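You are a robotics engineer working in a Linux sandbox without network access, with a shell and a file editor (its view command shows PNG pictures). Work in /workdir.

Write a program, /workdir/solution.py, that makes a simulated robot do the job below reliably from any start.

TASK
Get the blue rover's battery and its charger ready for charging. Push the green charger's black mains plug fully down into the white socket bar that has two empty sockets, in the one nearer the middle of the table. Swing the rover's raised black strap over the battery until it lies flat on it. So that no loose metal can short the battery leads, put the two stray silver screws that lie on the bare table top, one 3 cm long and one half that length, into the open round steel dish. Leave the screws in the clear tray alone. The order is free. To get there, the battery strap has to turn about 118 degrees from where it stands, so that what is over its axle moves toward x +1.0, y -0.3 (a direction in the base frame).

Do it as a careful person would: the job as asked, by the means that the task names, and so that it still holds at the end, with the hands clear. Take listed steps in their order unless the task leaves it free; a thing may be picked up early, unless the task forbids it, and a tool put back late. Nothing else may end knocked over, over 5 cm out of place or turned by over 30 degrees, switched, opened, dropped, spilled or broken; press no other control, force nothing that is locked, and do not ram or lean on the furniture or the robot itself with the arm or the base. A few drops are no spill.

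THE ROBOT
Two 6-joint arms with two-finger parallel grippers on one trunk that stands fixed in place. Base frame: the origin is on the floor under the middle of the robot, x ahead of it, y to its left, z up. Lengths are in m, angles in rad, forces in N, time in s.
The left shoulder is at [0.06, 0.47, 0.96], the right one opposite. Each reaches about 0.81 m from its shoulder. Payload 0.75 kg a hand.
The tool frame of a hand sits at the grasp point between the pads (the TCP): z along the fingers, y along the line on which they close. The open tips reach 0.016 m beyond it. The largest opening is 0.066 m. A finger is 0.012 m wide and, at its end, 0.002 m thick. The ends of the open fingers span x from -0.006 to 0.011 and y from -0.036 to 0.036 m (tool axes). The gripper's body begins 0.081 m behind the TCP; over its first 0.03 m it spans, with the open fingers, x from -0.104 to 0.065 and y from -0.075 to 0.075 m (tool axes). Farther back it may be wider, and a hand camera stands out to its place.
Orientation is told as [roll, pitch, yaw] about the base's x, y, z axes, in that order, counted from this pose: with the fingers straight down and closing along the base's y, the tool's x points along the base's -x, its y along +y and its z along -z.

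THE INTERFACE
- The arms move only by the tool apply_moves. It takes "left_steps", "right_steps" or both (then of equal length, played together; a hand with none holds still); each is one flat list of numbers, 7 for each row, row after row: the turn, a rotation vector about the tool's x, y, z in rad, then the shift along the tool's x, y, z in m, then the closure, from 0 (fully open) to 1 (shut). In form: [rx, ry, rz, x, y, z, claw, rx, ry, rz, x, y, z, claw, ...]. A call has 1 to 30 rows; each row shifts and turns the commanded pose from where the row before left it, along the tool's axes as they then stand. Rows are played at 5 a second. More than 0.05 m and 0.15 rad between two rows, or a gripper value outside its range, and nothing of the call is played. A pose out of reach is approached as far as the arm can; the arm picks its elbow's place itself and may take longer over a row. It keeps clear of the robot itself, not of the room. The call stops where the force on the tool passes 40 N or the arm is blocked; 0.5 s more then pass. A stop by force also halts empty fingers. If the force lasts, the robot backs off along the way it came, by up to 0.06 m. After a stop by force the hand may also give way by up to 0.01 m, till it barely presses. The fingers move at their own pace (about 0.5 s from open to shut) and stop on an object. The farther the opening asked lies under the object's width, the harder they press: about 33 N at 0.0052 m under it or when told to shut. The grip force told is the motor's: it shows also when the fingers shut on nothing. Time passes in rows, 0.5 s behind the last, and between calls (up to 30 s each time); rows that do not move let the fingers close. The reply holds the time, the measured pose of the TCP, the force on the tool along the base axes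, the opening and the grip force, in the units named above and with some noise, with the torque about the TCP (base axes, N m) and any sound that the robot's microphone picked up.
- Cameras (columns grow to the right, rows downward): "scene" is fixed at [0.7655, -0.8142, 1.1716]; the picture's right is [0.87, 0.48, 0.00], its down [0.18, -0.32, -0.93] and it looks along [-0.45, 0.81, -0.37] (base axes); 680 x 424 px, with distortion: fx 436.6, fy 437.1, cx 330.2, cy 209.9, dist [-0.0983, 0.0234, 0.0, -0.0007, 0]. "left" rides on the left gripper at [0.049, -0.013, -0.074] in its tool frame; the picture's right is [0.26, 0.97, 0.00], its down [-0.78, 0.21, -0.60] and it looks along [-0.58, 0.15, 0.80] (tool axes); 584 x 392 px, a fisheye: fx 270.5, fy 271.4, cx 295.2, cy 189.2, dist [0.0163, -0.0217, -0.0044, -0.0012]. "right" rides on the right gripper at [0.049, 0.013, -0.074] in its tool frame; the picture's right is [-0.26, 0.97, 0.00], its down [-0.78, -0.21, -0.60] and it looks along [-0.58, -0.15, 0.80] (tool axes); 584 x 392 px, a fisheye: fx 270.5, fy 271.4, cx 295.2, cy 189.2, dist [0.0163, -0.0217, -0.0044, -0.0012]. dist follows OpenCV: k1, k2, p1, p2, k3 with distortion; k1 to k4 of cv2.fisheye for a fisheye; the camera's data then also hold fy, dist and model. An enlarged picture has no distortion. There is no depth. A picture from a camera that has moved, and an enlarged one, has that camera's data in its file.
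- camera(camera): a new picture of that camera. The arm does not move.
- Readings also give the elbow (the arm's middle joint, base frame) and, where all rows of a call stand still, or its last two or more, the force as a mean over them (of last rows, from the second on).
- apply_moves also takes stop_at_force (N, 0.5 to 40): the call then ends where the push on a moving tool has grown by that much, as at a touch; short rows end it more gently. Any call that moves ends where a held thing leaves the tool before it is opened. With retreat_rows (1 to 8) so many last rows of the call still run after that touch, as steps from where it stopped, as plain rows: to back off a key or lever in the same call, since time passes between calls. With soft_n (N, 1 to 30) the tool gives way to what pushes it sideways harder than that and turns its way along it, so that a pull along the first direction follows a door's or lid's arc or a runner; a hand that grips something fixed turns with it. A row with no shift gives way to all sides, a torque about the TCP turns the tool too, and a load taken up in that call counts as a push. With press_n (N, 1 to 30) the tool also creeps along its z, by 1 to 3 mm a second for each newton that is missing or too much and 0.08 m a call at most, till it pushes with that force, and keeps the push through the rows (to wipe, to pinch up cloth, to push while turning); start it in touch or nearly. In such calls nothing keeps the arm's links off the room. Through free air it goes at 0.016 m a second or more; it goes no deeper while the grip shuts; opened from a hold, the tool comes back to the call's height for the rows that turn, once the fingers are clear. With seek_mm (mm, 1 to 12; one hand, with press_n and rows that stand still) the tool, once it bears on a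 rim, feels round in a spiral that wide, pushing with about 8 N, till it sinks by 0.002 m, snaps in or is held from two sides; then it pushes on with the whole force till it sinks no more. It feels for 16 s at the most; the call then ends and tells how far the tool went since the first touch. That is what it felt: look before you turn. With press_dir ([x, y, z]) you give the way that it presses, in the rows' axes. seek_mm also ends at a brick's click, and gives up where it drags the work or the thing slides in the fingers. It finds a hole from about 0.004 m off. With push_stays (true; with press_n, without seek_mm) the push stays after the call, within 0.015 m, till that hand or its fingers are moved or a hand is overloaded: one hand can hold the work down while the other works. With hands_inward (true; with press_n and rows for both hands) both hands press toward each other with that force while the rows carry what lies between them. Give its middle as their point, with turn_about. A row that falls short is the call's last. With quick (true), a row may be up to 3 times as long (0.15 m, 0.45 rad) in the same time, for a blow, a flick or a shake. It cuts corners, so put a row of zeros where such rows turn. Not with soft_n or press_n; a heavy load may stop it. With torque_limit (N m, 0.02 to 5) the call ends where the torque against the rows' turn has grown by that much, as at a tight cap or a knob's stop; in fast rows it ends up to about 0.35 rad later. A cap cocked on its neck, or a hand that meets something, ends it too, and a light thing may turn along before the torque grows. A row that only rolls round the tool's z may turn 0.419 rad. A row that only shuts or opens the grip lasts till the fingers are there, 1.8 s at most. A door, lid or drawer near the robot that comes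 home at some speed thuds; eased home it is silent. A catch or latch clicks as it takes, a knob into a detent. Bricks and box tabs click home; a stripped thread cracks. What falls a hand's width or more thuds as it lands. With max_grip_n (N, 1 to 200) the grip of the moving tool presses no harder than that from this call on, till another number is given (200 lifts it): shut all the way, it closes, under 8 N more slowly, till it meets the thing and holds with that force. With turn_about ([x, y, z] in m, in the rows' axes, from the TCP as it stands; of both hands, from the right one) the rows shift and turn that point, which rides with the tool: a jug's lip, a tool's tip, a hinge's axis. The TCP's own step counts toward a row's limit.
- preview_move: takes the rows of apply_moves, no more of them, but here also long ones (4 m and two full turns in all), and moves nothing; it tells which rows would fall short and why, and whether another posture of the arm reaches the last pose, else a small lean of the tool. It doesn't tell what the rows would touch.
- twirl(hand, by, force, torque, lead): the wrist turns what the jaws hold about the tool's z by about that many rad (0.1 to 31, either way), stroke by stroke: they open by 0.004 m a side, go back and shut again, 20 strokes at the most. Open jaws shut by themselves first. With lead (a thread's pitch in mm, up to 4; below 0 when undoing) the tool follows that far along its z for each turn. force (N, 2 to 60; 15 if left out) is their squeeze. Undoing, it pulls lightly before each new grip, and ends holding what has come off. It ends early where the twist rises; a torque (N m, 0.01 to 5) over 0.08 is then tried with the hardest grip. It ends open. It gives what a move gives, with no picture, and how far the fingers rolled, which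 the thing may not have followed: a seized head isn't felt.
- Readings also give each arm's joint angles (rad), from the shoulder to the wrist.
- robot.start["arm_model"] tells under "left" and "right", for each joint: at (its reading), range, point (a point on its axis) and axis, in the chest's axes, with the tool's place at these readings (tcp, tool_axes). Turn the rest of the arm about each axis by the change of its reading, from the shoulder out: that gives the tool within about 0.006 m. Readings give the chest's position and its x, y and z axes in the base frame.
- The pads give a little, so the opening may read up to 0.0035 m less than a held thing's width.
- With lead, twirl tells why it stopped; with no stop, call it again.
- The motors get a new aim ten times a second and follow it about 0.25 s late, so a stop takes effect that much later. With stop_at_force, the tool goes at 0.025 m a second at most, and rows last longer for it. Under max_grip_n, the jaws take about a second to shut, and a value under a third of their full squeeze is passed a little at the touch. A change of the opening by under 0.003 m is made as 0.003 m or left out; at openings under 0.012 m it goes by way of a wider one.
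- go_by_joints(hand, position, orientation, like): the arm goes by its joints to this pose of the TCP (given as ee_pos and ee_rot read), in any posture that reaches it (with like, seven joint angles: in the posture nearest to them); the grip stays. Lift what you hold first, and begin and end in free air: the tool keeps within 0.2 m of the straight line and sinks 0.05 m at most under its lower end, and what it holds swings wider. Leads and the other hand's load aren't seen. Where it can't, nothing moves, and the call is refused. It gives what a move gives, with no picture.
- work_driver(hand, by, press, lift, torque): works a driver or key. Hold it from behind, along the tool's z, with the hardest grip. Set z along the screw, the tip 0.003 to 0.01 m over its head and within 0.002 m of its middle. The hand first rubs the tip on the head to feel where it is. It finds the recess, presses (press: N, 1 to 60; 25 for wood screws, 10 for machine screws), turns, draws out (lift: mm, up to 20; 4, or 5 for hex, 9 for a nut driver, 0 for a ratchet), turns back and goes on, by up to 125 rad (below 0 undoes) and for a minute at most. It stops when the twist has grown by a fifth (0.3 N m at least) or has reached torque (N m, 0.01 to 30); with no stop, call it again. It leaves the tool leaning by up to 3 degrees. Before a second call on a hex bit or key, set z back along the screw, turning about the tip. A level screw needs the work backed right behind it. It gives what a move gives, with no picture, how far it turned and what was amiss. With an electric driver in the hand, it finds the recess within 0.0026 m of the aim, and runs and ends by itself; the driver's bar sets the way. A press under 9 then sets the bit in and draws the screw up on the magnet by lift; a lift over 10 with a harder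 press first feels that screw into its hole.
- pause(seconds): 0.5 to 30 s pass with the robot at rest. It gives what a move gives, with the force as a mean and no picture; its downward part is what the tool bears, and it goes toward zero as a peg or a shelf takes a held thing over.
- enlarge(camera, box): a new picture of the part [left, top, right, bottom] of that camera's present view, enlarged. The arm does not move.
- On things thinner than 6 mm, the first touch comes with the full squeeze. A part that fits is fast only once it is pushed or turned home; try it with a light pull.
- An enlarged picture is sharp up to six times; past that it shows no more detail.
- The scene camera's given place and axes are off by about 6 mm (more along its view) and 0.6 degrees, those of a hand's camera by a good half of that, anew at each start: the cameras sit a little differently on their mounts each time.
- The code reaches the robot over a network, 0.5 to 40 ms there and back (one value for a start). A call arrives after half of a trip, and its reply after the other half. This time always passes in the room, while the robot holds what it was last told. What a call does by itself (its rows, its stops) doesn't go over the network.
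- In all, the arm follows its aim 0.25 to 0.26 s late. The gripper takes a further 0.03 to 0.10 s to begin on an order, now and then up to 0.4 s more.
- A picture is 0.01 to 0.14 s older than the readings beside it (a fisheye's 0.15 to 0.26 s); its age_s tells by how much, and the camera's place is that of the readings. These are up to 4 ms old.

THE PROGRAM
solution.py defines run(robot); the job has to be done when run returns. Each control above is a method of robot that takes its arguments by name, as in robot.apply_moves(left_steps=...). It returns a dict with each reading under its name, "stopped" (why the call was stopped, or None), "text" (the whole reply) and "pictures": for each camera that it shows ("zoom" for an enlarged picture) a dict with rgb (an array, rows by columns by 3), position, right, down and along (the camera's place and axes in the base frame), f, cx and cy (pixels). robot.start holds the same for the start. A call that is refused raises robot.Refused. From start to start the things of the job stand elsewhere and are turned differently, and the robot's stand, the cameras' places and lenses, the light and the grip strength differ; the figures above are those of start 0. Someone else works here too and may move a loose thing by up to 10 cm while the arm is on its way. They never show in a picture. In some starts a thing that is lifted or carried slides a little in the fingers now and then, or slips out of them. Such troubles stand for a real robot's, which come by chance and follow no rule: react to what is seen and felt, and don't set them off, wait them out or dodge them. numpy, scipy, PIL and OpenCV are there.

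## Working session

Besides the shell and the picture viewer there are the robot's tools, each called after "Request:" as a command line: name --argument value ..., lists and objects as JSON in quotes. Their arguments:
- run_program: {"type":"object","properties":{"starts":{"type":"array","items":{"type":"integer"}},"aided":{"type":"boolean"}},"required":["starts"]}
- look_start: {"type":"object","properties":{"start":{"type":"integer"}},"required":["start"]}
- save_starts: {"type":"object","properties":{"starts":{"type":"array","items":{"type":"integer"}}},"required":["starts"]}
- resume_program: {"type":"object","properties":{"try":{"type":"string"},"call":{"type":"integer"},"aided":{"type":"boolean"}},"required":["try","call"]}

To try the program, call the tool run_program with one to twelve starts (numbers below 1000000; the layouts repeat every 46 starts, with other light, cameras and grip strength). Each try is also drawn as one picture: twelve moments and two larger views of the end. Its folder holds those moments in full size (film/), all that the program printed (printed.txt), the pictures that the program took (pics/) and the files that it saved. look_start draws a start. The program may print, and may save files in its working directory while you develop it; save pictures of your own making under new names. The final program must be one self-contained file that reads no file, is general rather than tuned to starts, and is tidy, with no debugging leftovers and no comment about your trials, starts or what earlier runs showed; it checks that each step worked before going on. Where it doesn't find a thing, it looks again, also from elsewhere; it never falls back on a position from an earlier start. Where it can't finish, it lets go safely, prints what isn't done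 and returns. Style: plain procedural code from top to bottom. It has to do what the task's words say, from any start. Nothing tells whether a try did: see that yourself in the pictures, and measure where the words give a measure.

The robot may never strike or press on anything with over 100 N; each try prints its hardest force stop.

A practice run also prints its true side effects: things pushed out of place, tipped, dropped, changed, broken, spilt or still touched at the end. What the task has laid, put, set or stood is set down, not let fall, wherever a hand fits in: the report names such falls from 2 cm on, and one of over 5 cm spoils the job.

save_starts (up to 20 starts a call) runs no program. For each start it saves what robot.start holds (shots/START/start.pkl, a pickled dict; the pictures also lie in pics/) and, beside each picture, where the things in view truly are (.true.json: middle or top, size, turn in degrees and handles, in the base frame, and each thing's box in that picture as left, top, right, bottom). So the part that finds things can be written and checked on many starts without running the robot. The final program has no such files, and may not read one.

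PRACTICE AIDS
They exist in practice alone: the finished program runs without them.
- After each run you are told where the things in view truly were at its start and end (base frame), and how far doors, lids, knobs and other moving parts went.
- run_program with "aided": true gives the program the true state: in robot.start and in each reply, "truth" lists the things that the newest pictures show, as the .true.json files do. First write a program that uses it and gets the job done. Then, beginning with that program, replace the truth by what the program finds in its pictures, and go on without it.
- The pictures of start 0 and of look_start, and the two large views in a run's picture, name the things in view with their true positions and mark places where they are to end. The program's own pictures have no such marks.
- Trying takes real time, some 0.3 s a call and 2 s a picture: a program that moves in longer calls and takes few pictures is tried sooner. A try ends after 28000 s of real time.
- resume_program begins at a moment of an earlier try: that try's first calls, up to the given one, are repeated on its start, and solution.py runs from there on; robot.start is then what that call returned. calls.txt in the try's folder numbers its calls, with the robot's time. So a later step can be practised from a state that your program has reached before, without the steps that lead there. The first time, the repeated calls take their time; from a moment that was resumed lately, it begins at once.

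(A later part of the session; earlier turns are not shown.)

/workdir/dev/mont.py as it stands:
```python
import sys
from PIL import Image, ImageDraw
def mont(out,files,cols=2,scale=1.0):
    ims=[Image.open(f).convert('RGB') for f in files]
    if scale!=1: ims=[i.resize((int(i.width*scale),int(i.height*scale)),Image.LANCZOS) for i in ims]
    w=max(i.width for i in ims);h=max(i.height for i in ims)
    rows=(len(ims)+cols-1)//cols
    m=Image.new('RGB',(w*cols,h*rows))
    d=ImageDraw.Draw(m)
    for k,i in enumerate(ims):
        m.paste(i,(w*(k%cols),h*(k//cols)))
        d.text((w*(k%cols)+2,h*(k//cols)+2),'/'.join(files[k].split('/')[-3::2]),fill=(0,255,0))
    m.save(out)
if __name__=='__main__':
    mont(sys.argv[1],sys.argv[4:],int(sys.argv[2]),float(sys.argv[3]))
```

View /workdir/dev/a.png

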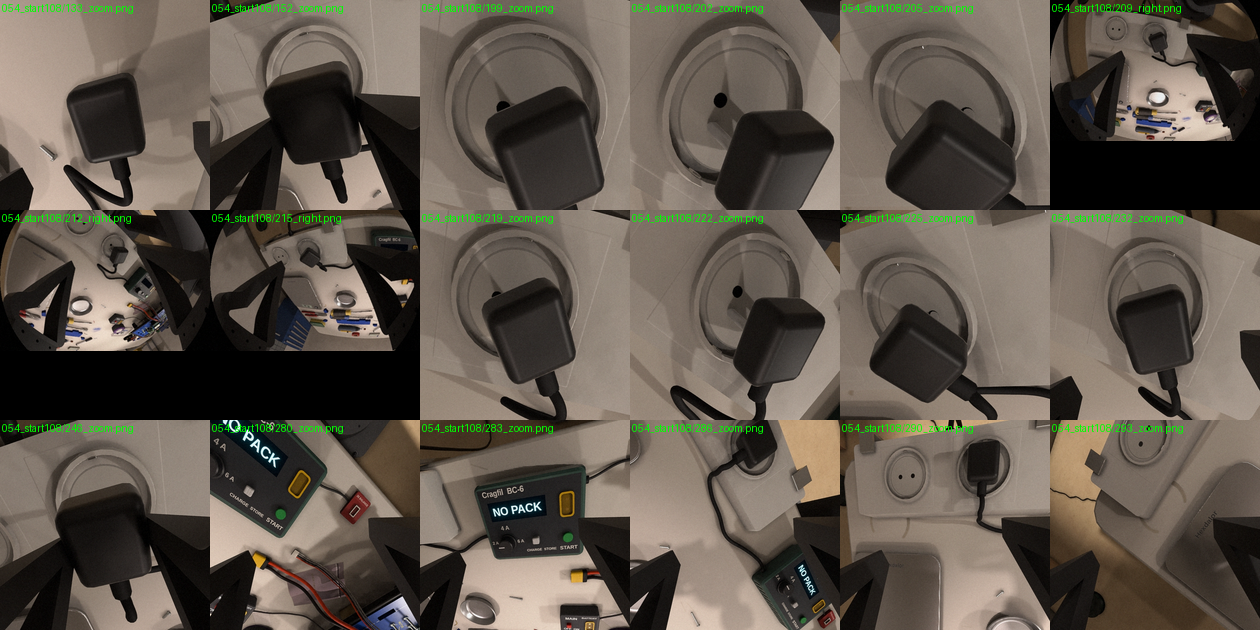

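View /workdir/dev/b.png

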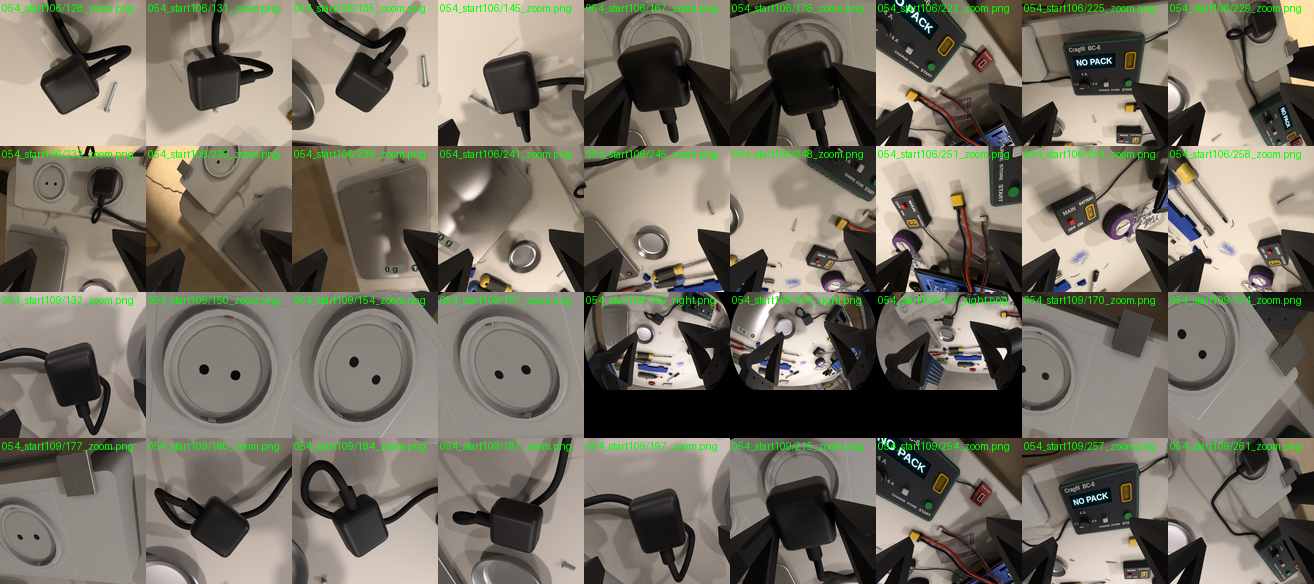

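```bash
cd /workdir && python3 - <<'E'
import glob,os,re
for d in sorted(glob.glob('runs/05[1-4]_start*')):
    p=sorted(os.path.basename(f) for f in glob.glob(d+'/pics/*.png'))
    s=''.join('R' if 'right' in f else 'z' for f in p if int(f[:3])>=112)
    calls=len(open(d+'/calls.txt').read().splitlines())
    n=len(re.findall('RRR',s)); singles=len(re.findall('(?<!R)R(?!R)',s))
    if n or singles!=2 or calls>320: print(d,'re-look tours',n,'dish looks',singles,'calls',calls,s)
E
B=$(ls runs/051_start68/pics/*.png | tail -30); python3 dev/mont.py dev/a.png 10 0.22 $B
```

```text
runs/051_start66 re-look tours 1 dish looks 2 calls 435 zzzzzzzzzRRRzzzzzzzzzzzzzzzzzzzzzzzzRzzzzzzRzz
runs/051_start68 re-look tours 0 dish looks 2 calls 343 zzzzzzzzzzzzzzzzzzzzzzzzzRzzzzzzzzzzzzzzzzRzz
runs/051_start69 re-look tours 1 dish looks 1 calls 313 zzzzzzzzzzzzzzzzzzzzzzzzzzRRzzRRRzzzzzzRzz
runs/051_start73 re-look tours 0 dish looks 2 calls 329 zzzzzzzzzzzzzzzzzzzzzzzzzzzzRzzzzzzRzz
runs/052_start82 re-look tours 1 dish looks 2 calls 445 zzzzzzzzzzzzzzzzRRRzzzzzzzzzzzzzzzzzzzzzzzzzzzzzzRzzzzzzRzz
runs/053_start104 re-look tours 1 dish looks 2 calls 380 zzzzzzzzzRRRzzzzzzzzzzzzzzzzzzzzzzzzzzzzzzRzzzzzzRzz
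runs/054_start106 re-look tours 0 dish looks 2 calls 346 zzzzzzzzzzzzzzzzzzzzzzzzzzzzzRzzzzzzzzzzzzRzz
runs/054_start108 re-look tours 1 dish looks 2 calls 385 zzzzzzzzzRRRzzzzzzzzzzzzzzzzzzzzzzzzRzzzzzzRzz
runs/054_start109 re-look tours 1 dish looks 2 calls 357 zzzzzzzzRRRzzzzzzzzzzzzzzzzzzzzzzzzzzzRzzzzzzRzz
```

View /workdir/dev/a.png

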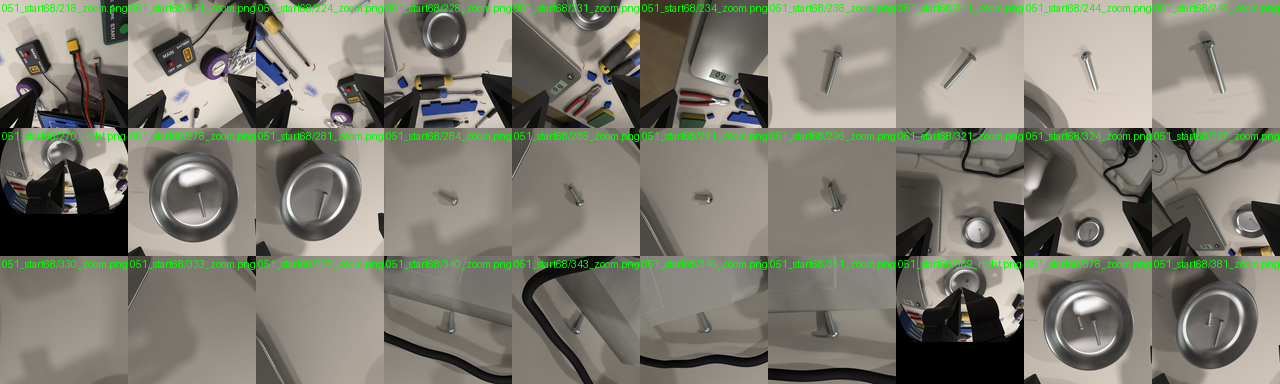

